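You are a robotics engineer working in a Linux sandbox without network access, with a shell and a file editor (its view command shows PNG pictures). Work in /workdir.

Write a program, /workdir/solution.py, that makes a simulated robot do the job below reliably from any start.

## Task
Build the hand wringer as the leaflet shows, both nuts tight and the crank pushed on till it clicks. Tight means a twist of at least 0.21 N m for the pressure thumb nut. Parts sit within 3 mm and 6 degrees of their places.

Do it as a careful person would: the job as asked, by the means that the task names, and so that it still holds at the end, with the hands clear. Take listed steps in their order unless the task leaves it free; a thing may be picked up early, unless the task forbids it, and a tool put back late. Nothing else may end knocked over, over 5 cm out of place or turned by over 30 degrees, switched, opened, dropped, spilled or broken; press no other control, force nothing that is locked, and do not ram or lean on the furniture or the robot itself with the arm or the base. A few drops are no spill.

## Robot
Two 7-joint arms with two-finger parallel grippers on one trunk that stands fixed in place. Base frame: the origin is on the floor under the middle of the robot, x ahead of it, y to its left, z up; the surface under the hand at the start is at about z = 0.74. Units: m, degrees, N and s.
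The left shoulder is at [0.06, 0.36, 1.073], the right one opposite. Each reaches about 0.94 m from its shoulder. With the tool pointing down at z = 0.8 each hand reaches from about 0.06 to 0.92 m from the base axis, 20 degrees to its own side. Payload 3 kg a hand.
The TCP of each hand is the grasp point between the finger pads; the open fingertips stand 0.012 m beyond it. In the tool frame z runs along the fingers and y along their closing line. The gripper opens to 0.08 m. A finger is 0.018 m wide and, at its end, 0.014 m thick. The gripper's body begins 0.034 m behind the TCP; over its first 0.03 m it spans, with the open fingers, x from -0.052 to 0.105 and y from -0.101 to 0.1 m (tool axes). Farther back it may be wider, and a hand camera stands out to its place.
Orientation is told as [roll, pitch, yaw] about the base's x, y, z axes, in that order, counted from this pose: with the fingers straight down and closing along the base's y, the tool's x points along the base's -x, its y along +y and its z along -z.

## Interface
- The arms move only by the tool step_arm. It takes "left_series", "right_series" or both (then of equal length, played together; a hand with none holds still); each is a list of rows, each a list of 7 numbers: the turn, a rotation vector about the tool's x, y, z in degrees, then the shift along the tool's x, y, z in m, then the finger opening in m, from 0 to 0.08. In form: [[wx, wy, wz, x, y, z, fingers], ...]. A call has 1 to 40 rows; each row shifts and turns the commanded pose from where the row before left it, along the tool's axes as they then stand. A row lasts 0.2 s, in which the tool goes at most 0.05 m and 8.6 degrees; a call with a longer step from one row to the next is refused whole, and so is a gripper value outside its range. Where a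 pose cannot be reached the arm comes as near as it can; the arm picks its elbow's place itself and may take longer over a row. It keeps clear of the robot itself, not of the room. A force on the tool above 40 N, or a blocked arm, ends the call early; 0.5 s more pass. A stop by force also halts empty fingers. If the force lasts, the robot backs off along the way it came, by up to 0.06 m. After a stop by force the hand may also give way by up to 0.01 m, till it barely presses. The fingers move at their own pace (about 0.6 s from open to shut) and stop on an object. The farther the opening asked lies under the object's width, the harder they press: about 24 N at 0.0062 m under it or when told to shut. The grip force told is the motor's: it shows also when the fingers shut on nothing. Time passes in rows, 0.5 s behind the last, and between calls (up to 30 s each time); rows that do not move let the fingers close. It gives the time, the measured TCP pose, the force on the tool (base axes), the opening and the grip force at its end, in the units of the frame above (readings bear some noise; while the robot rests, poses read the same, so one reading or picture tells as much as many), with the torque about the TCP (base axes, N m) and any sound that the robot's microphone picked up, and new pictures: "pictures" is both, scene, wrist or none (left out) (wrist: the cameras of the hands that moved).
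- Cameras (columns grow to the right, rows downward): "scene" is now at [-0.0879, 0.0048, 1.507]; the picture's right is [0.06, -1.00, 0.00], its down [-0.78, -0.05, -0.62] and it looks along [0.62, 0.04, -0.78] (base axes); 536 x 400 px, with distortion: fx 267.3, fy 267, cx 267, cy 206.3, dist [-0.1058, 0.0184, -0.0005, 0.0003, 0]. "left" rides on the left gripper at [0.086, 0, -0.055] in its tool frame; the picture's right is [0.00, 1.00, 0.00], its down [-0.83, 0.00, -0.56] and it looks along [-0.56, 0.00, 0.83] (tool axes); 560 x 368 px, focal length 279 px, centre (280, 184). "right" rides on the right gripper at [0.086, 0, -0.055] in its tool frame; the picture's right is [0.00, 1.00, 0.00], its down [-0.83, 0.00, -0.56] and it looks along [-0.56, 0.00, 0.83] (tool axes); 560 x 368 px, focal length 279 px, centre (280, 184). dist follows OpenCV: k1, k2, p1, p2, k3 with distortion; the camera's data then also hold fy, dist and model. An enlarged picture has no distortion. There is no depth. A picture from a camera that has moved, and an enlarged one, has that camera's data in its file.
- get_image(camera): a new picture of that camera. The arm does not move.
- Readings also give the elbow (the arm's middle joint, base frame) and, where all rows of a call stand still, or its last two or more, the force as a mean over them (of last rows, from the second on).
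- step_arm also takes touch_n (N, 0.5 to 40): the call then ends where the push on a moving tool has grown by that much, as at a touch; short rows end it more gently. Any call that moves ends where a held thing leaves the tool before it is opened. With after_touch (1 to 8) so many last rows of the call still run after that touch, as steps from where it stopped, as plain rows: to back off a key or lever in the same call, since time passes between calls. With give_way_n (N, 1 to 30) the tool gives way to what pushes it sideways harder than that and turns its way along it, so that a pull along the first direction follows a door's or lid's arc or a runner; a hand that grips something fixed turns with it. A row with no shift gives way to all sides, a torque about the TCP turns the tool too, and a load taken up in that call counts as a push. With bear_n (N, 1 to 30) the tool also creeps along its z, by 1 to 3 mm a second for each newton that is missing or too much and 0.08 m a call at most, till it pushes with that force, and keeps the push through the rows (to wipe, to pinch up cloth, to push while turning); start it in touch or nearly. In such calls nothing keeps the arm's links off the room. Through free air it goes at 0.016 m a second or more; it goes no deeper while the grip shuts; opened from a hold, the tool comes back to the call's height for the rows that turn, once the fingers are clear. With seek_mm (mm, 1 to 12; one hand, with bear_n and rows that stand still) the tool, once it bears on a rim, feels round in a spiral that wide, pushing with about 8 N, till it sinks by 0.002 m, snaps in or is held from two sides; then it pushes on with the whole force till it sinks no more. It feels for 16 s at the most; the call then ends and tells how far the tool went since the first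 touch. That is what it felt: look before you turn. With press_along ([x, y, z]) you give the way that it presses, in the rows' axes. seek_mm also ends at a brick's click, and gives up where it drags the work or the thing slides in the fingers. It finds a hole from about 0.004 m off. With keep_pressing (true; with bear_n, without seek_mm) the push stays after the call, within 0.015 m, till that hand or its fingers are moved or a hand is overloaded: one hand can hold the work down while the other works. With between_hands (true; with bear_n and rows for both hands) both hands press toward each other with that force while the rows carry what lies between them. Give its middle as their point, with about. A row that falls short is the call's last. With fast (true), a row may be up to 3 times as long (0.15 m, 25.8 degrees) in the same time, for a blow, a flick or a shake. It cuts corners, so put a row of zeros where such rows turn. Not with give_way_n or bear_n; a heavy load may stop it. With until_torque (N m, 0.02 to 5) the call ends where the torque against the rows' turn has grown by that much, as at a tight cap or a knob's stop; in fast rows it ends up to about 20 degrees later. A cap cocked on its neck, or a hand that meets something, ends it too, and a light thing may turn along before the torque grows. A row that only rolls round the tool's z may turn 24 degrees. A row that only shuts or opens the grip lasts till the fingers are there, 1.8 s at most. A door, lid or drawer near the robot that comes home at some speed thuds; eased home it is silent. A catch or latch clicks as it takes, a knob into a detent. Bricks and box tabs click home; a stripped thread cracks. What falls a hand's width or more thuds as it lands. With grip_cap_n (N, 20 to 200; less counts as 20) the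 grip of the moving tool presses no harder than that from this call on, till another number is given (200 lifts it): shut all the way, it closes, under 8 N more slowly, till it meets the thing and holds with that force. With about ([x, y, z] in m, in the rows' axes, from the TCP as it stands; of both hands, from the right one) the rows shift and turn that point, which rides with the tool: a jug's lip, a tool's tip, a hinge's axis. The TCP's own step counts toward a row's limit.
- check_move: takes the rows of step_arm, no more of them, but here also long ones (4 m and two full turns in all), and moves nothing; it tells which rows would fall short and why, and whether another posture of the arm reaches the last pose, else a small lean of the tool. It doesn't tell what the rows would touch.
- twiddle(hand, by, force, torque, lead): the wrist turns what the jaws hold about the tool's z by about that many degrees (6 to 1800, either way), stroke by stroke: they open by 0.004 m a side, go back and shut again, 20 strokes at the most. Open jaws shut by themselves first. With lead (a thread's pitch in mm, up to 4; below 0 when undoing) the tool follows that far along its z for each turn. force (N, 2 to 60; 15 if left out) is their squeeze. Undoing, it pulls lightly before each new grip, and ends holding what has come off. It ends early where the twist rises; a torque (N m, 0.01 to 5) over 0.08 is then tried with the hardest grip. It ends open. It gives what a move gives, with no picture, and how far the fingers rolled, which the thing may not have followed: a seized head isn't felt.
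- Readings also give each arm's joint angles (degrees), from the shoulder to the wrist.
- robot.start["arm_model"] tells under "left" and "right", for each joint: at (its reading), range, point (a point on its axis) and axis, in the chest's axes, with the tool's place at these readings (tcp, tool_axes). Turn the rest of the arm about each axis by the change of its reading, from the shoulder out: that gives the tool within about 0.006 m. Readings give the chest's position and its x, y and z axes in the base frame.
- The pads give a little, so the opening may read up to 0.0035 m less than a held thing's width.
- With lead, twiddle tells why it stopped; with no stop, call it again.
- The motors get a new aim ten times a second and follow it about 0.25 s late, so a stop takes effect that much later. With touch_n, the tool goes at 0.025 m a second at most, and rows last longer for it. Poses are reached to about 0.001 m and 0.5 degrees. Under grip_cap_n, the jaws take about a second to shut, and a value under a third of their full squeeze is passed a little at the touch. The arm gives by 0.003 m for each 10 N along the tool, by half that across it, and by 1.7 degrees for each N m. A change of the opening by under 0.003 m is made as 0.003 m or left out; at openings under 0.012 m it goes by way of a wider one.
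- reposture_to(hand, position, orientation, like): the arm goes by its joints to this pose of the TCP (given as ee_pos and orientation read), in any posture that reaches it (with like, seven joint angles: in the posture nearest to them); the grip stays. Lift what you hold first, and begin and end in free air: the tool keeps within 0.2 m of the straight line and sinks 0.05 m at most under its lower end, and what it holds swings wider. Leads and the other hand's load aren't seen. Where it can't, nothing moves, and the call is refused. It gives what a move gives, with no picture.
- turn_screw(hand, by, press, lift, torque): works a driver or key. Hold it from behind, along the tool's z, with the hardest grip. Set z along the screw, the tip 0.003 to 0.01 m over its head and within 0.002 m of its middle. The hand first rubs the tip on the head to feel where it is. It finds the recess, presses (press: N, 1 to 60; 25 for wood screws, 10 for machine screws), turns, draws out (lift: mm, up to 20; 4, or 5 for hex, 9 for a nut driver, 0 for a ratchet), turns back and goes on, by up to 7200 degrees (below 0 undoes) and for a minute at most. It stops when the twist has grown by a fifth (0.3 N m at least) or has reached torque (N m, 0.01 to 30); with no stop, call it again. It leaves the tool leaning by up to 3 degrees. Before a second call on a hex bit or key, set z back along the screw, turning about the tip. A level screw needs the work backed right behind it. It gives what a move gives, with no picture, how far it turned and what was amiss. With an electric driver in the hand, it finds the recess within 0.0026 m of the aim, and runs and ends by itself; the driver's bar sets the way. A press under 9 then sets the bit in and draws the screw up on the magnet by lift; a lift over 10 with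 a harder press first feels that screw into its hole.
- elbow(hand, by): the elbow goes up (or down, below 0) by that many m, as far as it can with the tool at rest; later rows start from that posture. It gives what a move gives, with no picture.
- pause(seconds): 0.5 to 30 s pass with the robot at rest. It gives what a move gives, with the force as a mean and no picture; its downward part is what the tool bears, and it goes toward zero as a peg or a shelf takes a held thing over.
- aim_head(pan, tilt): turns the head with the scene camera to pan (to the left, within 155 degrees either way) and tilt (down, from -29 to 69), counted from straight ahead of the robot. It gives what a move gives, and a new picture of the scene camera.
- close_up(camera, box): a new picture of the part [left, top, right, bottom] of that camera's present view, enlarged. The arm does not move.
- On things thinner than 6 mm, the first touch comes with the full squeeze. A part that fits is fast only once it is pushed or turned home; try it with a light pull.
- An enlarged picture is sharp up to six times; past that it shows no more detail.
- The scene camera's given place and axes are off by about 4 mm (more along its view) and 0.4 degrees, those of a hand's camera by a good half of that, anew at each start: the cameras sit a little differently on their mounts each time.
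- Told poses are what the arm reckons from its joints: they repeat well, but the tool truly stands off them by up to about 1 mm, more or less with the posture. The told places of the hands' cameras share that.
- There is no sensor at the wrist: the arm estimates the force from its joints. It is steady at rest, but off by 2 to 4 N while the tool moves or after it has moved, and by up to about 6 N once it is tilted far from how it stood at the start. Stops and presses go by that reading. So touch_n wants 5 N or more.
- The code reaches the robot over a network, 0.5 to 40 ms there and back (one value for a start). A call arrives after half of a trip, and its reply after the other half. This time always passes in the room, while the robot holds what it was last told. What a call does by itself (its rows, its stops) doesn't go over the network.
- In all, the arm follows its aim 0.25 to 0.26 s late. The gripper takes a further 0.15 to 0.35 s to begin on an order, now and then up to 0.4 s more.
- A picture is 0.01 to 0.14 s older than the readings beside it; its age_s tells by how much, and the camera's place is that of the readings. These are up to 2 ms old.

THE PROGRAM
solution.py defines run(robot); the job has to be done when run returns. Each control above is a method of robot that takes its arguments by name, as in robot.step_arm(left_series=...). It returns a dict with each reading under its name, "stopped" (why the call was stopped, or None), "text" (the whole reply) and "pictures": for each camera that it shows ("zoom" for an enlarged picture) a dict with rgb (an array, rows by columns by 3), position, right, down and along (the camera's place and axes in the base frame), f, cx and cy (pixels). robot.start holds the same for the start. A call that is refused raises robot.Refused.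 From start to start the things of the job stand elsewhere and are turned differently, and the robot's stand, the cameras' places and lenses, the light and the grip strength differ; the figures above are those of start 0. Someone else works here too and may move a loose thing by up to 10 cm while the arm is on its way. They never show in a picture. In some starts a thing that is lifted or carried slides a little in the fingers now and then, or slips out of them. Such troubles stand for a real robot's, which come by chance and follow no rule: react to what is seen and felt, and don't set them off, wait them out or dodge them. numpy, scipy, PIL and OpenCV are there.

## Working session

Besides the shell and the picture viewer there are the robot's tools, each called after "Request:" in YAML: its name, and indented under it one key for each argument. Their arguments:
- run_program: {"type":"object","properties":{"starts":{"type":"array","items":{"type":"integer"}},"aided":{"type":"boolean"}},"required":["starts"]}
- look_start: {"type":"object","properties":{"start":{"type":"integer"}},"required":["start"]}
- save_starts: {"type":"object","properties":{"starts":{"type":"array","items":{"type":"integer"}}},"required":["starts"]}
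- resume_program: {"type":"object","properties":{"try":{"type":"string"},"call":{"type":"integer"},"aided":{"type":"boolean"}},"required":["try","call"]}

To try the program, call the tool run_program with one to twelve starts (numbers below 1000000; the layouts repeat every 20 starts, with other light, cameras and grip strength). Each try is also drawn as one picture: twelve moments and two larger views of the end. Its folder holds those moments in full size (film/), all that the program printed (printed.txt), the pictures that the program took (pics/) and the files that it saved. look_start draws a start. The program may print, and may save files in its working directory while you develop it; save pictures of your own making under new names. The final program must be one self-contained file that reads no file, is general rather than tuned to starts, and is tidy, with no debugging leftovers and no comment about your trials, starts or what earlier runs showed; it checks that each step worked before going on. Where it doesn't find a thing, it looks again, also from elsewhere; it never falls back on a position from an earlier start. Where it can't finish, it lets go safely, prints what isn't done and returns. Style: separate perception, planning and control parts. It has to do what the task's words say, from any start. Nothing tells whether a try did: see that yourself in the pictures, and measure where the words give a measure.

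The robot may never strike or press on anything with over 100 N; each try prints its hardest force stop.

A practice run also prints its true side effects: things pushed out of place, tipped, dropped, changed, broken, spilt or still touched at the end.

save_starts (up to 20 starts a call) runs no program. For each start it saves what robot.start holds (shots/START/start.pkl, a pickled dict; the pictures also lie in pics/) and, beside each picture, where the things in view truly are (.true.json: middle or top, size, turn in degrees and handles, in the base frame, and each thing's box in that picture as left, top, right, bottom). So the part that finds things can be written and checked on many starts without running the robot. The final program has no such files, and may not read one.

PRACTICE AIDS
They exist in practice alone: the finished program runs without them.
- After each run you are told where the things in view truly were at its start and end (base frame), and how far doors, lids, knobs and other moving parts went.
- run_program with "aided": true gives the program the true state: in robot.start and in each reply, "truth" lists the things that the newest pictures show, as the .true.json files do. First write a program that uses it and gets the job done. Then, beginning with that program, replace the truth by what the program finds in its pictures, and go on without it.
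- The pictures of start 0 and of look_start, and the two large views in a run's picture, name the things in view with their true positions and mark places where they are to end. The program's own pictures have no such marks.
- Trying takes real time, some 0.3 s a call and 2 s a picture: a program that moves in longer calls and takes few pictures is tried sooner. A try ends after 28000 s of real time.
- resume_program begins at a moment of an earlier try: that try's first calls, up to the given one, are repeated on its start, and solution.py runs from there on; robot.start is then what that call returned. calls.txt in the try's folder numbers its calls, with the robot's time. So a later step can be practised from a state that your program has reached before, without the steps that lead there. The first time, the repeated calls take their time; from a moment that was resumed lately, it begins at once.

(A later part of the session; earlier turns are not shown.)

```bash
cd /workdir && cat src/50_control.py src/60_looking.py
```

```text
# ---------------------------------------------------------------- control

class Trouble(Exception):
    """A step did not work; the message says which."""


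class Arms:
    """The two arms with their grippers and cameras."""

    def __init__(self, robot):
        self.robot, self.reading, self.sounds = robot, robot.start, ""
        self.opening = dict.fromkeys(HANDS, WIDE_OPEN)
        self.mount, self.tint = {}, {}
        for hand in HANDS:
            picture = robot.start["pictures"][hand]
            camera = shift(picture["position"])
            camera[:3, :3] = Rotation.from_matrix(np.c_[picture["right"], picture["down"], picture["along"]]).as_matrix()
            self.mount[hand] = inverse(self.pose(hand)) @ camera
            self.tint[hand] = wood_tint(picture["rgb"].astype(np.float32))

    def pose(self, hand):
        pose = shift(self.reading[hand + "_ee_pos"])
        pose[:3, :3] = Rotation.from_euler("xyz", self.reading[hand + "_orientation"], degrees=True).as_matrix()
        return pose @ DOWN

    def width(self, hand):
        return self.reading[hand + "_width"]

    def force(self, hand):
        return np.array(self.reading[hand + "_wrist_force"])

    def note(self, reading):
        self.reading = reading
        self.sounds += "".join(line for line in reading["text"].splitlines() if "heard" in line)
        return reading["stopped"]

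    def rows(self, hand, poses):
        moves = [inverse(before) @ after for before, after in zip([self.pose(hand), *poses], poses)]
        return [[*np.degrees(difference(move, np.eye(4))[3:]).tolist(), *move[:3, 3].tolist(), self.opening[hand]]
                for move in moves]

    def follow(self, paths, **options):
        """Plays a path of poses for each hand named; returns why it stopped early, or None."""
        length = max(map(len, paths.values()))
        series = {hand: self.rows(hand, path + path[-1:] * (length - len(path))) for hand, path in paths.items()}
        for first in range(0, length, 40):
            batch = {hand + "_series": rows[first:first + 40] for hand, rows in series.items()}
            if self.note(self.robot.step_arm(**batch, **options)):
                return self.reading["stopped"]
        return None

    def can_follow(self, hand, poses):
        try:
            reply = self.robot.check_move(**{hand + "_series": self.rows(hand, thinned(np.array(poses), 40))})
        except self.robot.Refused:
            return False
        return "fall short" not in reply["text"]

    def reposture(self, hand, tool):
        """Goes to the pose by the joints, in a posture like the one at the start."""
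        orientation = Rotation.from_matrix((tool @ DOWN)[:3, :3]).as_euler("xyz", degrees=True)
        try:
            self.note(self.robot.reposture_to(hand=hand, position=tool[:3, 3].tolist(), orientation=orientation.tolist(),
                                              like=list(self.robot.start[hand + "_joint angles"])))
        except self.robot.Refused as refusal:
            raise Trouble(f"the {hand} arm cannot get back: {refusal}") from None

    def grip(self, hand, opening):
        self.opening[hand] = opening
        self.follow({hand: [self.pose(hand)] * 2})

    def screw(self, hand, degrees, torque):
        """Turns the nut between the jaws; returns whether the torque was reached."""
        lead = float(np.copysign(THREAD_PITCH, degrees))
        stop = self.note(self.robot.twiddle(hand=hand, by=degrees, force=15, torque=torque, lead=lead))
        self.opening[hand] = min(self.width(hand), WIDE_OPEN)
        return "torque" in (stop or "")

    def as_view(self, hand, picture):
        tool, lens = self.pose(hand), (picture["f"], picture["cx"], picture["cy"])
        blinds = [solid.placed(tool) for solid in fingers(self.width(hand))]
        return View(picture["rgb"], lens, tool @ self.mount[hand], blinds, self.tint[hand])

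    def picture(self, hand):
        self.follow({hand: [self.pose(hand)]}, pictures="wrist")
        return self.reading["pictures"][hand]

    def view(self, hand):
        return self.as_view(hand, self.picture(hand))

    def close_view(self, hand, wide, points, margin):
        """An enlarged picture of where the points show in the wide view."""
        pixels = np.clip(wide.project(points), 0, wide.extent)
        span = np.ptp(pixels, axis=0) + 2 * margin * wide.pixels_per_metre(points.mean(0))
        size = wide.extent * np.clip(np.max(span / wide.extent), 0.25, 1)
        corner = np.clip((pixels.min(0) + pixels.max(0) - size) / 2, 0, wide.extent - size)
        window = np.round(np.r_[corner, corner + size]).astype(int).tolist()
        return self.as_view(hand, self.robot.close_up(camera=hand, box=window)["pictures"]["zoom"])

    def mosaic(self, hand):
        """The whole view at twice the detail, pieced together from four enlarged pictures."""
        plain = self.picture(hand)
        height, width = (size // 2 for size in plain["rgb"].shape[:2])

        def tile(left, top):
            rgb = self.robot.close_up(camera=hand, box=[left, top, left + width, top + height])["pictures"]["zoom"]["rgb"]
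            rgb = cv2.resize(rgb, (2 * width, 2 * height))
            return rgb * (plain["rgb"][top:top + height, left:left + width].mean((0, 1)) / rgb.mean((0, 1)))

        rgb = np.vstack([np.hstack([tile(left, top) for left in (0, width)]) for top in (0, height)]).astype(np.float32)
        self.tint[hand] = wood_tint(rgb)
        return self.as_view(hand, {**plain, "rgb": rgb, **{key: 2 * plain[key] for key in ("f", "cx", "cy")}})


@dataclass(eq=False)
class Hold:
    """A thing in a hand. The tool's pose in the thing's frame was gripped at first and is grasp now."""
    hand: str
    thing: Thing
    gripped: np.ndarray
    grasp: np.ndarray
    width: float
    origin: np.ndarray

    def load(self):
        return apply(inverse(self.grasp), self.thing.shape.points)

    def has_slid(self):
        return distance(self.grasp, self.gripped) > 9 * MM or angle(self.grasp, self.gripped) > 14


class Mover:
    """Moves the hands about the scene and keeps track of what they hold."""

    def __init__(self, arms, reach, scene):
        self.arms, self.reach, self.scene, self.hold = arms, reach, scene, None

    def obstacles(self):
        return obstacles_in(self.scene, self.hold and self.hold.thing)

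    def path(self, hand, corners, pace=1.0):
        ends = zip([self.arms.pose(hand), *corners], corners)
        return [pose for start, goal in ends for pose in self.reach[hand].line(start, goal, pace)]

    def can_visit(self, hand, goals):
        """Whether the arm can go to these poses in turn, each time over the things between them."""
        obstacles = self.obstacles()
        corners = [c for start, goal in zip([self.arms.pose(hand), *goals], goals) for c in obstacles.detour(start, goal)]
        self.park(other_hand(hand))
        return self.arms.can_follow(hand, self.path(hand, corners, 3))

    def play(self, paths, **options):
        stop, hold = self.arms.follow(paths, **options), self.hold
        if hold:
            hold.thing.pose = self.arms.pose(hold.hand) @ inverse(hold.grasp)
            if self.arms.width(hold.hand) < max(hold.width - 5 * MM, 0.4 * hold.width):
                self.hold = None
                self.scene.forget(hold.thing)
                raise Trouble(f"the {hold.thing.shape.name} left the fingers")
        return stop

    def glide(self, hand, *corners, pace=1.0):
        """Straight moves through free air."""
        stop = self.play({hand: self.path(hand, corners, pace)})
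        if stop:
            raise Trouble(f"the {hand} arm was stopped: {stop}")

    def travel(self, hand, goal):
        """Goes up, over everything and down to the goal, with the other hand out of the way."""
        self.park(other_hand(hand))
        self.go(hand, goal)

    def go(self, hand, goal):
        load = self.hold.load() if self.hold and self.hold.hand == hand else None
        *corners, _ = self.obstacles().detour(self.arms.pose(hand), goal, load)
        if corners and np.linalg.norm((corners[-1] - goal)[:2, 3]) < MM:
            self.glide(hand, *corners)
            self.make_sure(hand, corners[-1])
            corners = []
        self.glide(hand, *corners, goal)
        self.make_sure(hand, goal)

    def make_sure(self, hand, goal):
        def arrived():
            return distance(self.arms.pose(hand), goal) < 6 * MM and angle(self.arms.pose(hand), goal) < 3

        if not arrived() and distance(self.arms.pose(hand), goal) < 0.03:
            self.glide(hand, goal, pace=0.5)
        if not arrived():
            raise Trouble(f"the {hand} arm fell short")

    def park(self, hand):
        if distance(self.arms.pose(hand), PARKED[hand]) > 0.03:
            try:
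                self.go(hand, PARKED[hand])
            except Trouble:
                if self.arms.pose(hand)[2, 3] < TABLE_Z + 0.2:
                    self.rise(hand, TABLE_Z + 0.22 - self.arms.pose(hand)[2, 3])
                self.arms.reposture(hand, PARKED[hand])

    def go_both(self, goals):
        obstacles = self.obstacles()
        stop = self.play({hand: self.path(hand, obstacles.detour(self.arms.pose(hand), goal)) for hand, goal in goals.items()})
        if stop:
            raise Trouble(f"the arms were stopped: {stop}")

    def creep(self, hand, goal, stride, touch=10, start=None):
        """Goes slowly along the line from start to the goal; returns whether something was touched on the way."""
        start = self.arms.pose(hand) if start is None else start
        way = difference(goal, start)
        count = int(max(distance(goal, start) / stride, angle(goal, start) / 2)) + 1
        return bool(self.play({hand: [nudged(start, way * (k + 1) / count) for k in range(count)]}, touch_n=touch))

    def take(self, stance, thing):
        """Lowers the open hand round the thing and grips it."""
        hand, tool = stance.hand, stance.tool
        touched = self.creep(hand, backed_off(tool, 0.015), 5 * MM, start=backed_off(tool, 0.05))
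        touched = touched or self.creep(hand, tool, 3 * MM, start=backed_off(tool, 0.015))
        if touched and distance(self.arms.pose(hand), tool) > 3 * MM:
            self.scene.bumps.append(tool)
            raise Trouble(f"the fingers met something on the way to the {thing.shape.name}")
        self.arms.grip(hand, 0.0)
        if abs(self.arms.width(hand) - stance.grasp.width + MM) > 3 * MM:
            self.arms.grip(hand, stance.opening)
            raise Trouble(f"the fingers did not close on the {thing.shape.name}")
        miss = difference(inverse(tool) @ self.arms.pose(hand), np.eye(4))
        gripped = stance.grasp.pose @ nudged(np.eye(4), miss * [1, 0, 1, 0, 1, 0])
        self.hold = Hold(hand, thing, gripped, gripped, self.arms.width(hand), thing.pose)

    def let_go(self, opening):
        hold, self.hold = self.hold, None
        self.arms.grip(hold.hand, opening)

    def rise(self, hand, length):
        self.glide(hand, backed_off(self.arms.pose(hand), length), pace=0.6)

    def lay_down(self, pose, opening):
        """Sets the held thing down by touch and lets go of it."""
        hand, tool = self.hold.hand, pose @ self.hold.grasp
        self.travel(hand, raised(tool, 0.04))
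        self.creep(hand, raised(tool, 8 * MM), 5 * MM, 8)
        if self.arms.pose(hand)[2, 3] < tool[2, 3] + 10 * MM:
            self.creep(hand, raised(tool, -1.5 * MM), 2 * MM, 7)
        if self.arms.pose(hand)[2, 3] > tool[2, 3] + 7 * MM:
            self.scene.ground.block(pose[:2, 3])
            raise Trouble(f"something lies where the {self.hold.thing.shape.name} was to be put down")
        self.let_go(opening)
        self.rise(hand, 0.04)


# ---------------------------------------------------------------- looking

# Rounds of survey stations: the cameras' x, the left one's y, the right one's y, their height and slant.
SURVEYS = (((0.42, 0.3, -0.2, 1.22, 12), (0.5, 0.3, -0.2, 1.22, 33)),
           ((0.3, 0.45, -0.05, 1.18, 28), (0.3, 0.1, -0.4, 1.18, 28)),
           ((0.52, 0.45, -0.05, 1.16, 5), (0.52, 0.12, -0.38, 1.16, 5)))
SEEN, FEW_EDGES = 0.45, 60


@dataclass(eq=False)
class Sight:
    """An enlarged and a wide view from one pose of the tool."""
    tool: np.ndarray
    close: View
    wide: View


class Lookout:
    """Moves the hand cameras about and keeps the scene up to date."""

    def __init__(self, mover, planner):
        self.mover, self.planner, self.arms, self.scene = mover, planner, mover.arms, mover.scene
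        self.rounds = itertools.cycle(SURVEYS)

    def survey(self):
        """Pictures of the whole table as pairs of hand and view, each time from other places."""
        views = []
        self.arms.opening = dict.fromkeys(HANDS, WIDE_OPEN)
        for x, *sides, height, slant in next(self.rounds):
            self.mover.go_both({hand: viewing_pose([x, y, height], 0, slant) for hand, y in zip(HANDS, sides)})
            views += [(hand, self.arms.mosaic(hand)) for hand in HANDS]
        return views

    def get_bearings(self):
        """Finds the bed, calibrates both cameras on it and then finds the parts."""
        for _ in SURVEYS:
            pictures = self.survey()
            if self.scene.find_workplace([view for _, view in pictures]):
                break
        else:
            raise Trouble("the bed was not found")
        corrections = {hand: self.calibrate(hand) for hand in HANDS}
        for hand, view in pictures:
            view.remount(corrections[hand])
        views = [view for _, view in pictures]
        self.scene.ground = Ground(views)
        self.scene.update(views)

    def go_and_look(self, thing, hands, slant, like=None, apart_from=()):
        """Takes a camera to a good view of the thing and looks; returns None if none gets there."""
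        options = self.planner.viewpoints(thing, self.scene.cover(thing), self.mover.obstacles(), hands, slant, like)
        options = sorted(itertools.islice(options, 40 if apart_from else 8),
                         key=lambda option: -min([70] + [angle(option[1], pose) for pose in apart_from]))
        for hand, tool in options[:8]:
            if self.mover.can_visit(hand, [tool]):
                self.arms.opening[hand] = WIDE_OPEN
                self.mover.travel(hand, tool)
                return self.look(hand, thing.points(), 0.022)
        return None

    def look(self, hand, points, margin):
        wide = self.arms.view(hand)
        return Sight(self.arms.pose(hand), self.arms.close_view(hand, wide, points, margin), wide)

    def calibrate(self, hand):
        """Corrects the camera's mount from three different views of the bed; returns the correction."""
        sights = []
        for slant in (35, 15, 35, 25, 25):
            sight = self.go_and_look(self.scene.bed, [hand], slant, apart_from=[sight.tool for sight in sights])
            sights += [sight] if sight and self.find_bed([sight.wide], 6) else []
            result = len(sights) > 2 and hand_eye([sight.wide for sight in sights], standing(self.scene.bed.pose))
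            if result:
                correction, self.scene.bed.pose = result
                self.arms.mount[hand] = self.arms.mount[hand] @ correction
                return correction
        raise Trouble(f"the {hand} camera's pictures of the bed do not agree")

    def find_bed(self, views, spread=2.0, others=()):
        """Fits the bed anew, searching the widest view if it has been moved; returns whether it was seen."""
        bed, parts = self.scene.bed, solids_of(thing for thing in self.scene.assembly() if thing is not self.scene.bed)
        start = standing(bed.pose)
        fit = track(views[::-1], BED, start, (spread, spread, spread / 2.5), (0.15, 0.15, 1), others=[*parts, *others])
        if fit.count < FEW_EDGES:
            return False
        if fit.support < SEEN:
            poses = [turned(start, Z, yaw) for yaw in range(-45, 46, 3)]
            shifts = grid(steps(-0.12, 0.12, 4 * MM), steps(-0.12, 0.12, 4 * MM), [0])
            for _, pose in scan(views[-1], BED, poses, shifts, 4 * MM, 0.5, others)[:3]:
                cover = [solid.placed(pose @ inverse(bed.pose)) for solid in parts]
                moved = track(views[-1:], BED, pose, (3, 3, 1), (0.15, 0.15, 1.5), others=[*cover, *others])
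                if moved.count > 2 * FEW_EDGES and moved.support > max(fit.support, SEEN + 0.15):
                    fit = moved
        if fit.support >= SEEN:
            self.scene.move_bed(fit.pose)
        return fit.support >= SEEN

    def loose(self, shape):
        """The loose things of that shape; if none is known, they are searched for."""
        for _ in SURVEYS:
            if not self.scene.loose(shape):
                self.search()
        if not self.scene.loose(shape):
            raise Trouble(f"no {shape.name} was found")
        return self.scene.loose(shape)

    def search(self):
        self.scene.update([view for _, view in self.survey()])

    def inspect(self, thing, pick=None):
        """Measures a loose thing from close by, following it if it has been moved."""
        shape, scene = thing.shape, self.scene
        for _ in range(3):
            sight = self.go_and_look(thing, [pick.hand] if pick else HANDS, 32, pick and pick.tool)
            sight = sight or self.go_and_look(thing, HANDS, 45)
            found = sight and recognise(sight.close, thing, scene.ground, scene.cover(thing))
            if found and found.quality > PLAUSIBLE + 0.2:
                if found.shape is not shape:
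                    scene.mistakes.append(replace(thing))
                thing.shape, thing.pose, thing.quality = found.shape, found.pose, found.quality
                if thing.shape is not shape:
                    raise Trouble(f"a {thing.shape.name} was taken for a {shape.name}")
                return
            scene.mistakes.append(replace(thing))
            others = scene.besides(thing)
            nearby = sight and pick_out(sightings([sight.wide], shape, 1, scene.ground, others), {shape: 1}, others)
            if not nearby or nearby[0].quality < PLAUSIBLE + 0.1:
                break
            thing.pose, pick = nearby[0].pose, None
        scene.forget(thing)
        raise Trouble(f"the {shape.name} is not where it was seen")

    def confirm(self, hand, thing):
        """A last look at the thing from just above it."""
        close = self.look(hand, thing.points(), 0.012).close
        tilt = 0.3 if levelled(thing.shape, thing.pose) is not None else 2
        fit = track([close], thing.shape, thing.pose, (2, 2, 2 * tilt), (tilt, tilt, 2.5), others=self.scene.cover(thing))
        if fit.support < SEEN:
            raise Trouble(f"the {thing.shape.name} is no longer under the hand")
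        thing.pose = fit.pose

    def measure_hold(self, hold, sight=None):
        """Finds how the thing sits between the fingers."""
        sight = sight or self.look(hold.hand, hold.thing.points(), 0.012)
        shape = SQUEEZED.get(hold.thing.shape, hold.thing.shape)
        tool, pitch = sight.tool, 8 if shape.size < 0.1 else 3
        fit = track([sight.close], shape, tool @ inverse(hold.grasp), (4, 1.3, 4), (0.5, pitch, 0.5), tool)
        if fit.support < SEEN + 0.15:
            wider = track([sight.wide], shape, tool @ inverse(hold.grasp), (10, 1.3, 10), (1, 3 * pitch, 1), tool)
            wider = track([sight.close], shape, wider.pose, (2, 1.3, 2), (1, 3, 1), tool)
            fit = wider if wider.support > fit.support + 0.08 else fit
        if fit.support < SEEN:
            raise Trouble(f"the {shape.name} does not show between the fingers")
        hold.thing.pose = tempered(sight.close, shape, fit.pose, tool @ inverse(hold.gripped), tool[:3, 1])
        hold.grasp = inverse(hold.thing.pose) @ tool

    def measure_seated(self, seat, thing, sight):
        """Fits the thing near its seat; returns its offset along and about the bed's axes, or None."""
        self.find_bed([sight.close, sight.wide])
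        bed, cover = self.scene.bed.pose, self.scene.cover(thing)
        ideal = seat.shape.nearest_twin(bed @ seat.pose, thing.pose)
        fits = [track([sight.close], seat.shape, raised(ideal, height), (1.2, 1.2, 3), (1, 1, 1), bed, cover)
                for height in np.arange(0, seat.lead + 0.01, 0.01)]
        fit = max(fits, key=lambda fit: fit.support + 0.08 * (fit is fits[0]))
        if fit.support < SEEN:
            return None
        thing.pose = fit.pose if seat.shape is TRAY else over(ideal, fit.pose, sight.close.eye)
        return difference(inverse(bed) @ thing.pose, inverse(bed) @ ideal)

    def check(self, seat, thing, hand):
        """The thing's offset from its seat, or None if it is not there; bad news is checked from two more places."""
        visited, like, results = [], self.arms.pose(hand), []
        for slant in (55, 40, 30):
            sight = self.go_and_look(thing, HANDS if visited else [hand], slant, like, visited)
            offset = sight and self.measure_seated(seat, thing, sight)
            if offset is not None:
                results.append((offset, thing.pose))
                if seat.accepts(offset):
                    return offset
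            visited.append(sight.tool if sight else like)
        offset, thing.pose = min(results, key=lambda result: np.linalg.norm(result[0][:3]), default=(None, thing.pose))
        return offset
```

```bash
cd /workdir && cat src/40_planning.py
```

```text
# ---------------------------------------------------------------- planning

HANDS = ("left", "right")
SIDE = {"left": 1, "right": -1}
DOWN = np.diag([-1.0, 1.0, -1.0, 1.0])
CAMERA = at_mm(86, 0, -55) @ turn(Y, -34.2) @ turn(Z, 90)
ARM_REACH, FLANGE, WRIST_OFFSET, WRIST_SPAN = 0.719, 0.207, 0.088, 152
SHOULDER, WRIST_RADIUS = np.array([0.06, 0.36, 0]), 0.06
WIDE_OPEN = 0.08
MIN_CLEARANCE = 3 * MM
THIN_WALL = 3 * MM
RELAY_COST = 12


def tool_pose(position, yaw, pitch=0.0):
    return shift(position) @ turn(Z, yaw) @ turn(Y, pitch) @ DOWN


PARKED = {hand: tool_pose([0.3, 0.58 * side, 1.08], 0) for hand, side in SIDE.items()}


def wrist_centre(hand, tool):
    """Where the wrist's housing stands out from the tool's axis, toward the shoulder."""
    axis = tool[:3, 2]
    flange = tool[:3, 3] - FLANGE * axis
    home = (SHOULDER * [1, SIDE[hand], 1] - flange) * [1, 1, 0]
    return flange + WRIST_OFFSET * unit(home - (home @ axis) * axis)


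def other_hand(hand):
    return HANDS[1 - HANDS.index(hand)]


def viewing_pose(eye, yaw, slant):
    """The tool pose with its camera at the eye, looking toward yaw, slanted from straight down."""
    return moved_to(tool_pose(eye, yaw, 34.2 - slant) @ CAMERA, eye) @ inverse(CAMERA)


def backed_off(tool, length):
    """The tool drawn back as nearly straight up as the fingers allow."""
    return shift(length * unit(Z - tool[2, 1] * tool[:3, 1])) @ tool


def righted(tool):
    """The tool rolled about its grasp point until it closes level."""
    return turned(tool, unit(np.cross(Z, tool[:3, 1])), np.degrees(np.arcsin(tool[2, 1])))


def lean_of(tools):
    return np.degrees(np.arccos(np.clip(-tools[..., 2, 2], -1, 1)))


class Reach:
    """What one arm can reach, and smooth ways between its poses."""

    def __init__(self, hand, chest):
        self.side = SIDE[hand]
        self.shoulder = np.asarray(chest) + SHOULDER * [1, self.side, 1]

    def slack(self, tools):
        """How far the arm is from being stretched."""
        axis = tools[..., :3, 2]
        home = self.shoulder - tools[..., :3, 3] + FLANGE * axis
        aside = home - np.sum(home * axis, -1, keepdims=True) * axis
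        return ARM_REACH - np.linalg.norm(home - WRIST_OFFSET * unit(aside), axis=-1)

    def yaw(self, tools):
        """The tool's yaw within the wrist's range, and its offset from mid range."""
        across, axis = tools[..., :3, 0], tools[..., :3, 2]
        middle = heading(tools[..., :3, 3] - FLANGE * axis - self.shoulder) - 45 * self.side
        offset = (heading(-across - axis * across[..., 2:] / (1 - axis[..., 2:])) - middle + 180) % 360 - 180
        return middle + offset, offset

    def wrist(self, tool):
        """The tool's yaw and its lean as a rotation vector in degrees."""
        yaw = self.yaw(tool)[0]
        return yaw, apply(turn(Z, -yaw), unit(np.cross(-Z, tool[:3, 2])) * lean_of(tool))

    def strain(self, tools):
        """A cost that grows toward the arm's limits and is infinite beyond them."""
        slack, offset = self.slack(tools), np.abs(self.yaw(tools)[1])
        stretched, folded = np.maximum(0, 1 - slack / 0.05), np.maximum(0, slack - 0.42) / 0.05
        cost = (offset / 130) ** 4 + 2 * stretched ** 2 + folded + 0.5 * (ARM_REACH - slack)
        return np.where((slack > 2 * MM) & (offset < WRIST_SPAN), cost, np.inf)

    def line(self, start, goal, pace=1.0):
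        """Poses for the rows of a straight move, which sets out and arrives gently."""
        (yaw, lean), (end_yaw, end_lean) = self.wrist(start), self.wrist(goal)
        swing = np.hypot(end_yaw - yaw, np.linalg.norm(end_lean - lean))
        length = max(distance(start, goal) / 0.045, swing / 7.6) / pace
        strides = np.r_[0.6, np.ones(int(np.ceil(max(0.0, length - 1.5)))), 0.6, 0.3] if length > 0.3 else np.ones(1)
        return [shift(start[:3, 3] + share * (goal[:3, 3] - start[:3, 3])) @ turn(Z, yaw + share * (end_yaw - yaw))
                @ turn(lean + share * (end_lean - lean), 1) @ DOWN for share in np.cumsum(strides) / strides.sum()]


class Obstacles:
    """Points on everything that the hand has to keep clear of, and the table."""

    HAND_POINTS = np.vstack([solid.surface(0.1) for solid in HAND_BODY])

    def __init__(self, things, boards, bumps=()):
        self.bumps = bumps
        tops = [board.surface(6 * MM) for board in boards]
        self.points = np.vstack([thing.points() for thing in things] + [p[p[:, 2] > TABLE_Z + 8 * MM] for p in tops]
                                + [np.empty((0, 3))])
        self.tree = cKDTree(self.points)

    def clearance(self, hand, tool, opening):
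        """The least gap round the hand and its wrist; the fingertips may come closer than the rest."""
        if sum(distance(tool, bump) < 0.015 and angle(tool, bump) < 18 for bump in self.bumps) > 1:
            return 0.0
        local, wrist = apply(inverse(tool), self.points), wrist_centre(hand, tool)
        local = local[(np.abs(local[:, 0]) < 0.135) & (np.abs(local[:, 1]) < 0.125) & (local[:, 2] < 0.03)]
        gaps = [apply(tool, self.HAND_POINTS)[:, 2].min() - TABLE_Z, 0.02,
                min(self.tree.query(wrist)[0], wrist[2] - TABLE_Z) - WRIST_RADIUS]
        gaps += [solid.gap(local).min(initial=1) for solid in HAND_BODY]
        local = local[np.abs(local[:, 0]) < 0.03]
        for solid in fingers(opening):
            tip = solid.placed(tool)
            above = tip.pose[2, 3] - np.abs(tip.pose[2, :3]) @ tip.half - TABLE_Z
            gaps += [solid.gap(local).min(initial=1) + 2.5 * MM, above + 2.5 * MM]
        return min(gaps)

    def top_along(self, start, goal, radius):
        """The height of the tallest thing near the line between two places."""
        way, offsets = (goal - start)[:2], self.points[:, :2] - start[:2]
        share = np.clip(offsets @ way / (way @ way + 1e-12), 0, 1)
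        return self.points[np.linalg.norm(offsets - share[:, None] * way, axis=1) < radius, 2].max(initial=TABLE_Z)

    def detour(self, start, goal, load=None):
        """Corners of a way up, over everything and down; load is the held thing's points in the tool frame."""
        carried = [self.HAND_POINTS, fingers(WIDE_OPEN)[0].surface(1)] + ([] if load is None else [load])
        depth = max(-(points @ pose[2, :3]).min() for points in carried for pose in (start, goal))
        level = self.top_along(start[:3, 3], goal[:3, 3], 0.145) + depth + 0.025
        return [raised(pose, level - pose[2, 3]) for pose in (start, goal) if pose[2, 3] < level - MM] + [goal]


def obstacles_in(scene, *ignored):
    return Obstacles(scene.besides(*ignored), scene.ground.boards if scene.ground else [], scene.bumps)


@dataclass(eq=False)
class Grasp:
    """The tool's pose in the frame of the thing, and the width between the pads."""
    pose: np.ndarray
    width: float
    cost: float = 0.0


def grasp_pose(closing, approach, lean):
    pose = np.eye(4)
    pose[:3, :3] = np.c_[np.cross(closing, approach), closing, approach]
    return pose @ turn(Y, lean)


def all_round_grasps(half, closings):
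    """Grasps of a small box from every side, the pads 12 mm or a little less over it."""
    result = []
    for closing, cost in closings:
        for lean, back in itertools.product(range(0, 360, 5), (0, 2.5, 5)):
            pose = grasp_pose(closing, X if closing[2] else -Z, lean)
            rim = np.min(half / (np.abs(pose[:3, 2]) + 1e-9))
            result.append(Grasp(pose @ shift(-Z * (rim + back * MM)), 2 * abs(closing @ half), cost + 0.025 * back ** 2))
    return result


def lengthwise_grasps(width, height, variants, shallower):
    """Grasps across a long part: variants are leans (camera up) with offsets toward the camera."""
    return [Grasp(at_mm(-side * offset, 0, height + back) @ grasp_pose(side * Y, -Z, lean), width * MM,
                  0.1 * rank + back / 2)
            for side in (-1, 1) for rank, (lean, offset) in enumerate(variants) for back in shallower]


def make_grasps():
    closings = [(side * axis, cost) for axis, cost in ((X, 0), (Y, 0.5), (Z, 0.5)) for side in (-1, 1)]
    grasps = {shape: all_round_grasps(shape.solids[0].half, closings) for shape in BLOCKS}
    grasps[NUT] = all_round_grasps(np.array([12, 14.5, 7]) * MM, [(Y, 0)])
    grasps[TRAY] = lengthwise_grasps(56, 10.5, ((15, -8), (20, -2)), (0, 3))
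    grasps[TRAY] += [Grasp(at_mm(0, wall, 11) @ grasp_pose(side * Y, -Z, 0), THIN_WALL, 3)
                     for wall, side in grid((-26.5, 26.5), (-1, 1))]
    grasps[BAR] = lengthwise_grasps(54, 9.5, ((20, 15), (10, 20)), (0, 3))
    grasps[DRIVE_ROLLER] = grasps[TOP_ROLLER] = lengthwise_grasps(36, 2, ((20, -4), (15, -8)), (0, 3, 6))
    grasps[CRANK] = [Grasp(turn(X, flip) @ at_mm(-8, 0, 5.5) @ grasp_pose(side * Y, -Z, lean), 21 * MM, cost)
                     for flip in (0, 180) for side, lean, cost in ((-1, -20, 0), (-1, -25, 0.1), (1, 45, 1))]
    return grasps


GRASPS = make_grasps()


@dataclass(eq=False)
class Stance:
    """A hand at a thing; crowding and opening are known once the room round it has been checked."""
    hand: str
    grasp: Grasp
    tool: np.ndarray
    cost: float
    crowding: float = None
    opening: float = None

    @property
    def pose(self):
        return self.tool @ inverse(self.grasp.pose)


class Planner:
    """Chooses the hands and grasps that take a thing to its seat, by way of the table if need be."""

    def __init__(self, chest):
        self.reach = {hand: Reach(hand, chest) for hand in HANDS}

    def viewpoints(self, thing, cover, obstacles, hands, slant, like=None):
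        """Yields hands and tool poses for a clear look at the whole thing, best first."""
        points = thinned(thing.points(), 60)
        middle, options = (points.min(0) + points.max(0)) / 2, []
        for yaw, more_slant, farther in itertools.product(range(-180, 180, 20), (0, -15, 15), (0, 0.07)):
            sight = apply(turn(Z, yaw) @ turn(Y, -slant - more_slant), -Z)
            eye = middle - (max(0.19, 1.2 * thing.shape.size) + farther) * sight
            tool = viewing_pose(eye, yaw, slant + more_slant)
            strains = {hand: self.reach[hand].strain(tool) for hand in hands}
            if min(strains.values()) < np.inf:
                local = apply(inverse(tool @ CAMERA), points)
                seen = np.all(np.abs(local[:, :2]) < local[:, 2:] * [0.92, 0.6], 1)
                for solid in (*cover, *(finger.placed(tool) for finger in fingers(WIDE_OPEN))):
                    seen &= ~solid.hides(points, eye)
                cost = 8 * (1 - seen.mean()) + abs(more_slant) / 30 + 6 * farther
                cost += 2 * abs(tool[:3, 0] @ thing.pose[:3, 0]) * (thing.fixed and thing.shape.size > 0.1 and thing.shape is not BED)
                cost += 0 if like is None else angle(tool, like) / 120
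                options += [(cost + strain, hand, tool) for hand, strain in strains.items() if strain < np.inf]
        for _, hand, tool in sorted(options, key=lambda option: option[0]):
            if obstacles.clearance(hand, tool, WIDE_OPEN) > 0.018:
                yield hand, tool

    def stances(self, shape, poses, max_lean, grasps=None):
        """The hands and grasps that reach the thing in these poses, cheapest first."""
        grasps = grasps or GRASPS[shape]
        tools = np.reshape(poses, (-1, 1, 4, 4)) @ np.array([grasp.pose for grasp in grasps])
        lowest = tools[..., 2, 3] + np.min(tools[..., 2, ::2] @ HAND_PROFILE.T, -1)
        handy = (lean_of(tools) < max_lean + 0.1) & (np.abs(tools[..., 2, 1]) < 0.5) & (lowest > TABLE_Z + MIN_CLEARANCE)
        options = [(grasps[index], tool, 8 * tool[2, 1] ** 2) for index, tool in zip(np.nonzero(handy)[1], tools[handy])]
        options += [(grasp, righted(tool), 0.5 + 2 * cost) for grasp, tool, cost in options if cost > 0.05]
        tools = np.reshape([tool for _, tool, _ in options], (-1, 4, 4))
        hovers = tools.copy()
        hovers[:, 2, 3] = TABLE_Z + 0.2
        result = []
        for hand, reach in self.reach.items():
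            strains = np.maximum(reach.strain(tools), reach.strain(hovers)) + lean_of(tools) / 30
            result += [Stance(hand, grasp, tool, strain + cost + grasp.cost)
                       for (grasp, tool, cost), strain in zip(options, strains) if strain < np.inf]
        return sorted(result, key=lambda stance: stance.cost)

    def picks(self, shape, pose, max_lean, grasps=None):
        return self.stances(shape, [pose] if shape.axis is None else shape.equivalents(pose), max_lean, grasps)

    @staticmethod
    def crowding(stance, obstacles, height=0.0):
        """The cost of a tight fit round the hand, held that much higher; infinite if it does not fit."""
        if stance.crowding is None:
            tool, stance.crowding = raised(stance.tool, height), np.inf
            for spare, cost in ((0.007, 1), (0.012, 0.3), (0.02, 0)):
                opening = min(stance.grasp.width + spare, WIDE_OPEN)
                gap = min(obstacles.clearance(stance.hand, backed_off(tool, back), opening) for back in (0, 0.015))
                cost += 2 * max(0.0, 1 - gap / 0.01) ** 2
                if gap < MIN_CLEARANCE or cost > stance.crowding:
                    break
                stance.crowding, stance.opening = cost, opening
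        return stance.crowding

    @staticmethod
    def release_height(seat, stance, obstacles):
        """How far above its seat a block is let go, for the hand to keep clear of the rods."""
        def fits(height):
            gap = obstacles.clearance(stance.hand, raised(stance.tool, height), stance.grasp.width + 0.01)
            return gap > MIN_CLEARANCE + MM

        heights = steps(0, seat.catch, 3 * MM)[::-1] if seat.shape in BLOCKS else [0.0]
        return min(itertools.takewhile(fits, heights), default=heights[0])

    def insertions(self, seat, bed):
        grasps = [grasp for grasp in GRASPS[seat.shape] if grasp.width > THIN_WALL]
        return self.stances(seat.shape, seat.poses(standing(bed)), {NUT: 0, CRANK: 50}.get(seat.shape, 30), grasps)

    def pairs(self, picks, ends, obstacles, end_height=lambda end: 0.0):
        """Yields a pick with a way of setting the thing down in the same grasp, roughly cheapest first."""
        ways = {}
        for end in ends:
            ways.setdefault((end.hand, end.grasp), []).append(end)
        queue = [(pick.cost + end.cost, order, False, pick, end) for order, (pick, end) in
                 enumerate((pick, end) for pick in picks for end in ways.get((pick.hand, pick.grasp), []))]
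        heapq.heapify(queue)
        while queue:
            cost, order, checked, pick, end = heapq.heappop(queue)
            if checked:
                yield cost, pick, end
            elif self.crowding(pick, obstacles) < np.inf:
                if end.crowding is None:
                    self.crowding(end, obstacles, end_height(end))
                if end.crowding < np.inf:
                    heapq.heappush(queue, (cost + pick.crowding + end.crowding, order, True, pick, end))

    def to_seat(self, pose, seat, bed, obstacles, insertions=None):
        """Yields the ways to take the thing from that pose straight to its seat."""
        insertions = insertions or self.insertions(seat, bed)
        grasps = list(dict.fromkeys(end.grasp for end in insertions))
        picks = self.picks(seat.shape, pose, 50, grasps) if grasps else []
        return self.pairs(picks, insertions, obstacles, lambda end: self.release_height(seat, end, obstacles))

    @staticmethod
    def free_spots(ground, obstacles, near, count):
        """Open places on the table and the boards, the roomiest and nearest first."""
        spots = grid(np.arange(0.3, 0.9, 0.015), np.arange(-0.6, 0.6, 0.015))
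        low = obstacles.points[(obstacles.points[:, 2] < TABLE_Z + 0.06) & (obstacles.points[:, 2] > TABLE_Z + 0.01)]
        room = np.minimum(ground.room(spots), cKDTree(low[:, :2]).query(spots)[0])
        merit = np.minimum(room, 0.07) - 0.08 * np.linalg.norm(spots - near[:2], axis=1)
        chosen = []
        for spot in spots[room > 0.03][np.argsort(-merit[room > 0.03])]:
            if len(chosen) < count and all(np.linalg.norm(spot - other) > 0.05 for other in chosen):
                chosen.append(spot)
        return chosen

    @staticmethod
    def lodgings(shape, rest, spot, ground, obstacles):
        """The poses in which the shape has room to lie at the spot."""
        poses = [shape.resting(rest, yaw, *spot, ground.level(spot)) for r, yaw in shape.attitudes[::2] if r is rest]
        outlines = [apply(pose, thinned(shape.points, 200)) for pose in poses]
        return [pose for pose, points in zip(poses, outlines)
                if ground.room(points).min() > 0.006 and obstacles.tree.query(points)[0].min() > 0.01]

    def free_picks(self, shape, pose, obstacles):
        return (pick for pick in self.picks(shape, pose, 62)[:900] if self.crowding(pick, obstacles) < np.inf)

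    def relays(self, shape, picks, spots, ground, obstacles, useful):
        """Yields ways to lay the thing down at one of the spots, in a pose that the test finds useful."""
        grasps = list(dict.fromkeys(pick.grasp for pick in picks))
        for rest, spot in itertools.product(shape.rests, spots if picks else []):
            ways = []
            for pose in self.lodgings(shape, rest, spot, ground, obstacles):
                way = next(self.pairs(picks, self.stances(shape, shape.equivalents(pose), 62, grasps), obstacles), None)
                ways += [(*way, pose)] if way else []
            yield from itertools.islice((way[:3] for way in sorted(ways, key=lambda way: way[0]) if useful(way[3])), 2)

    def to_open(self, thing, picks, ground, obstacles):
        """Yields ways to lay the thing down elsewhere, the same way up if that can be done."""
        spots = [spot for spot in self.free_spots(ground, obstacles, thing.pose[:3, 3], 12)
                 if np.linalg.norm(spot - thing.pose[:2, 3]) > 0.05]
        return self.relays(thing.shape, picks, spots, ground, obstacles, lambda pose: True)

    def by_table(self, thing, seat, bed, ground, obstacles):
        """Yields ways to lay the thing down again: ready for its seat, else one turn from that, else in the open."""
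        shape, insertions = thing.shape, self.insertions(seat, bed)
        picks = list(self.free_picks(shape, thing.pose, obstacles)) if insertions else []
        spots = self.free_spots(ground, obstacles, (thing.pose[:3, 3] + bed[:3, 3] + [0.45, 0, 0]) / 3, 30)

        def ready(pose):
            return any(self.to_seat(pose, seat, bed, obstacles, insertions))

        def turnable(pose):
            return any(self.relays(shape, self.picks(shape, pose, 62), [pose[:2, 3]], ground, obstacles, ready))

        yield from self.relays(shape, picks, spots[:12 if shape.size < 0.1 else None], ground, obstacles, ready)
        yield from self.relays(shape, picks, spots[:4], ground, obstacles, turnable)
        yield from self.to_open(thing, picks, ground, obstacles)

    def blocker(self, thing, scene):
        """The loose neighbour that leaves the fingers no room at the thing, or None."""
        if any(self.free_picks(thing.shape, thing.pose, obstacles_in(scene, thing))):
            return None
        tree = cKDTree(thing.points())
        gaps = {other: tree.query(other.points())[0].min() for other in scene.besides(thing) if not other.fixed}
        return min((other for other in gaps if gaps[other] < 0.06), key=gaps.get, default=None)

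    def at_nut(self, pose, obstacles):
        """Upright stances over a nut that leave the hand room to turn both ways, best first."""
        options = []
        for (hand, reach), yaw in itertools.product(self.reach.items(), range(0, 360, 15)):
            sweep = np.array([tool_pose(pose[:3, 3] + 9 * MM * Z, yaw + swing) for swing in range(-60, 61, 30)])
            gap = min(obstacles.clearance(hand, raised(tool, 0.02), WIDE_OPEN) for tool in sweep)
            options.append((reach.strain(sweep).max() + 200 * (0.02 - gap), hand, sweep[2]))
        return [(hand, tool) for cost, hand, tool in sorted(options, key=lambda option: option[0]) if cost < np.inf]

    def assign(self, seats, things, scene):
        """Which thing to take to which seat next, with the pick that it would need."""
        ways = {(seat, thing): next(self.to_seat(thing.pose, seat, scene.bed.pose, obstacles_in(scene, thing)), None)
                for seat in seats for thing in things}
        costs = {pair: (way[0] if way else RELAY_COST) - pair[1].quality for pair, way in ways.items()}
        matchings = [list(zip(*orders)) for orders in
                     itertools.product(itertools.permutations(seats), itertools.permutations(things))]
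        pair = min(min(matchings, key=lambda pairs: sum(map(costs.get, pairs))), key=costs.get)
        return *pair, ways[pair] and ways[pair][1]

    def crank_end(self, seats, scene):
        """The bed's pose, turned so that the crank and its roller are easiest to fit."""
        def effort(bed):
            total, built = 0.0, [thing for thing in scene.things if thing.shape is LEAFLET] + [Thing(BED, bed)]
            for seat in seats:
                if seat.shape in (DRIVE_ROLLER, CRANK):
                    obstacles = Obstacles(built, scene.ground.boards)
                    ends = [end.cost + self.crowding(end, obstacles) for end in self.insertions(seat, bed)[:12]]
                    ways = [next(self.to_seat(thing.pose, seat, bed, obstacles), None) for thing in scene.loose(seat.shape)]
                    total += min([way[0] for way in ways if way] + [RELAY_COST + min(ends, default=np.inf)])
                built.append(Thing(seat.shape, bed @ seat.pose))
            return total

        return min((scene.bed.pose @ twin for twin in BED.twins), key=effort)
```

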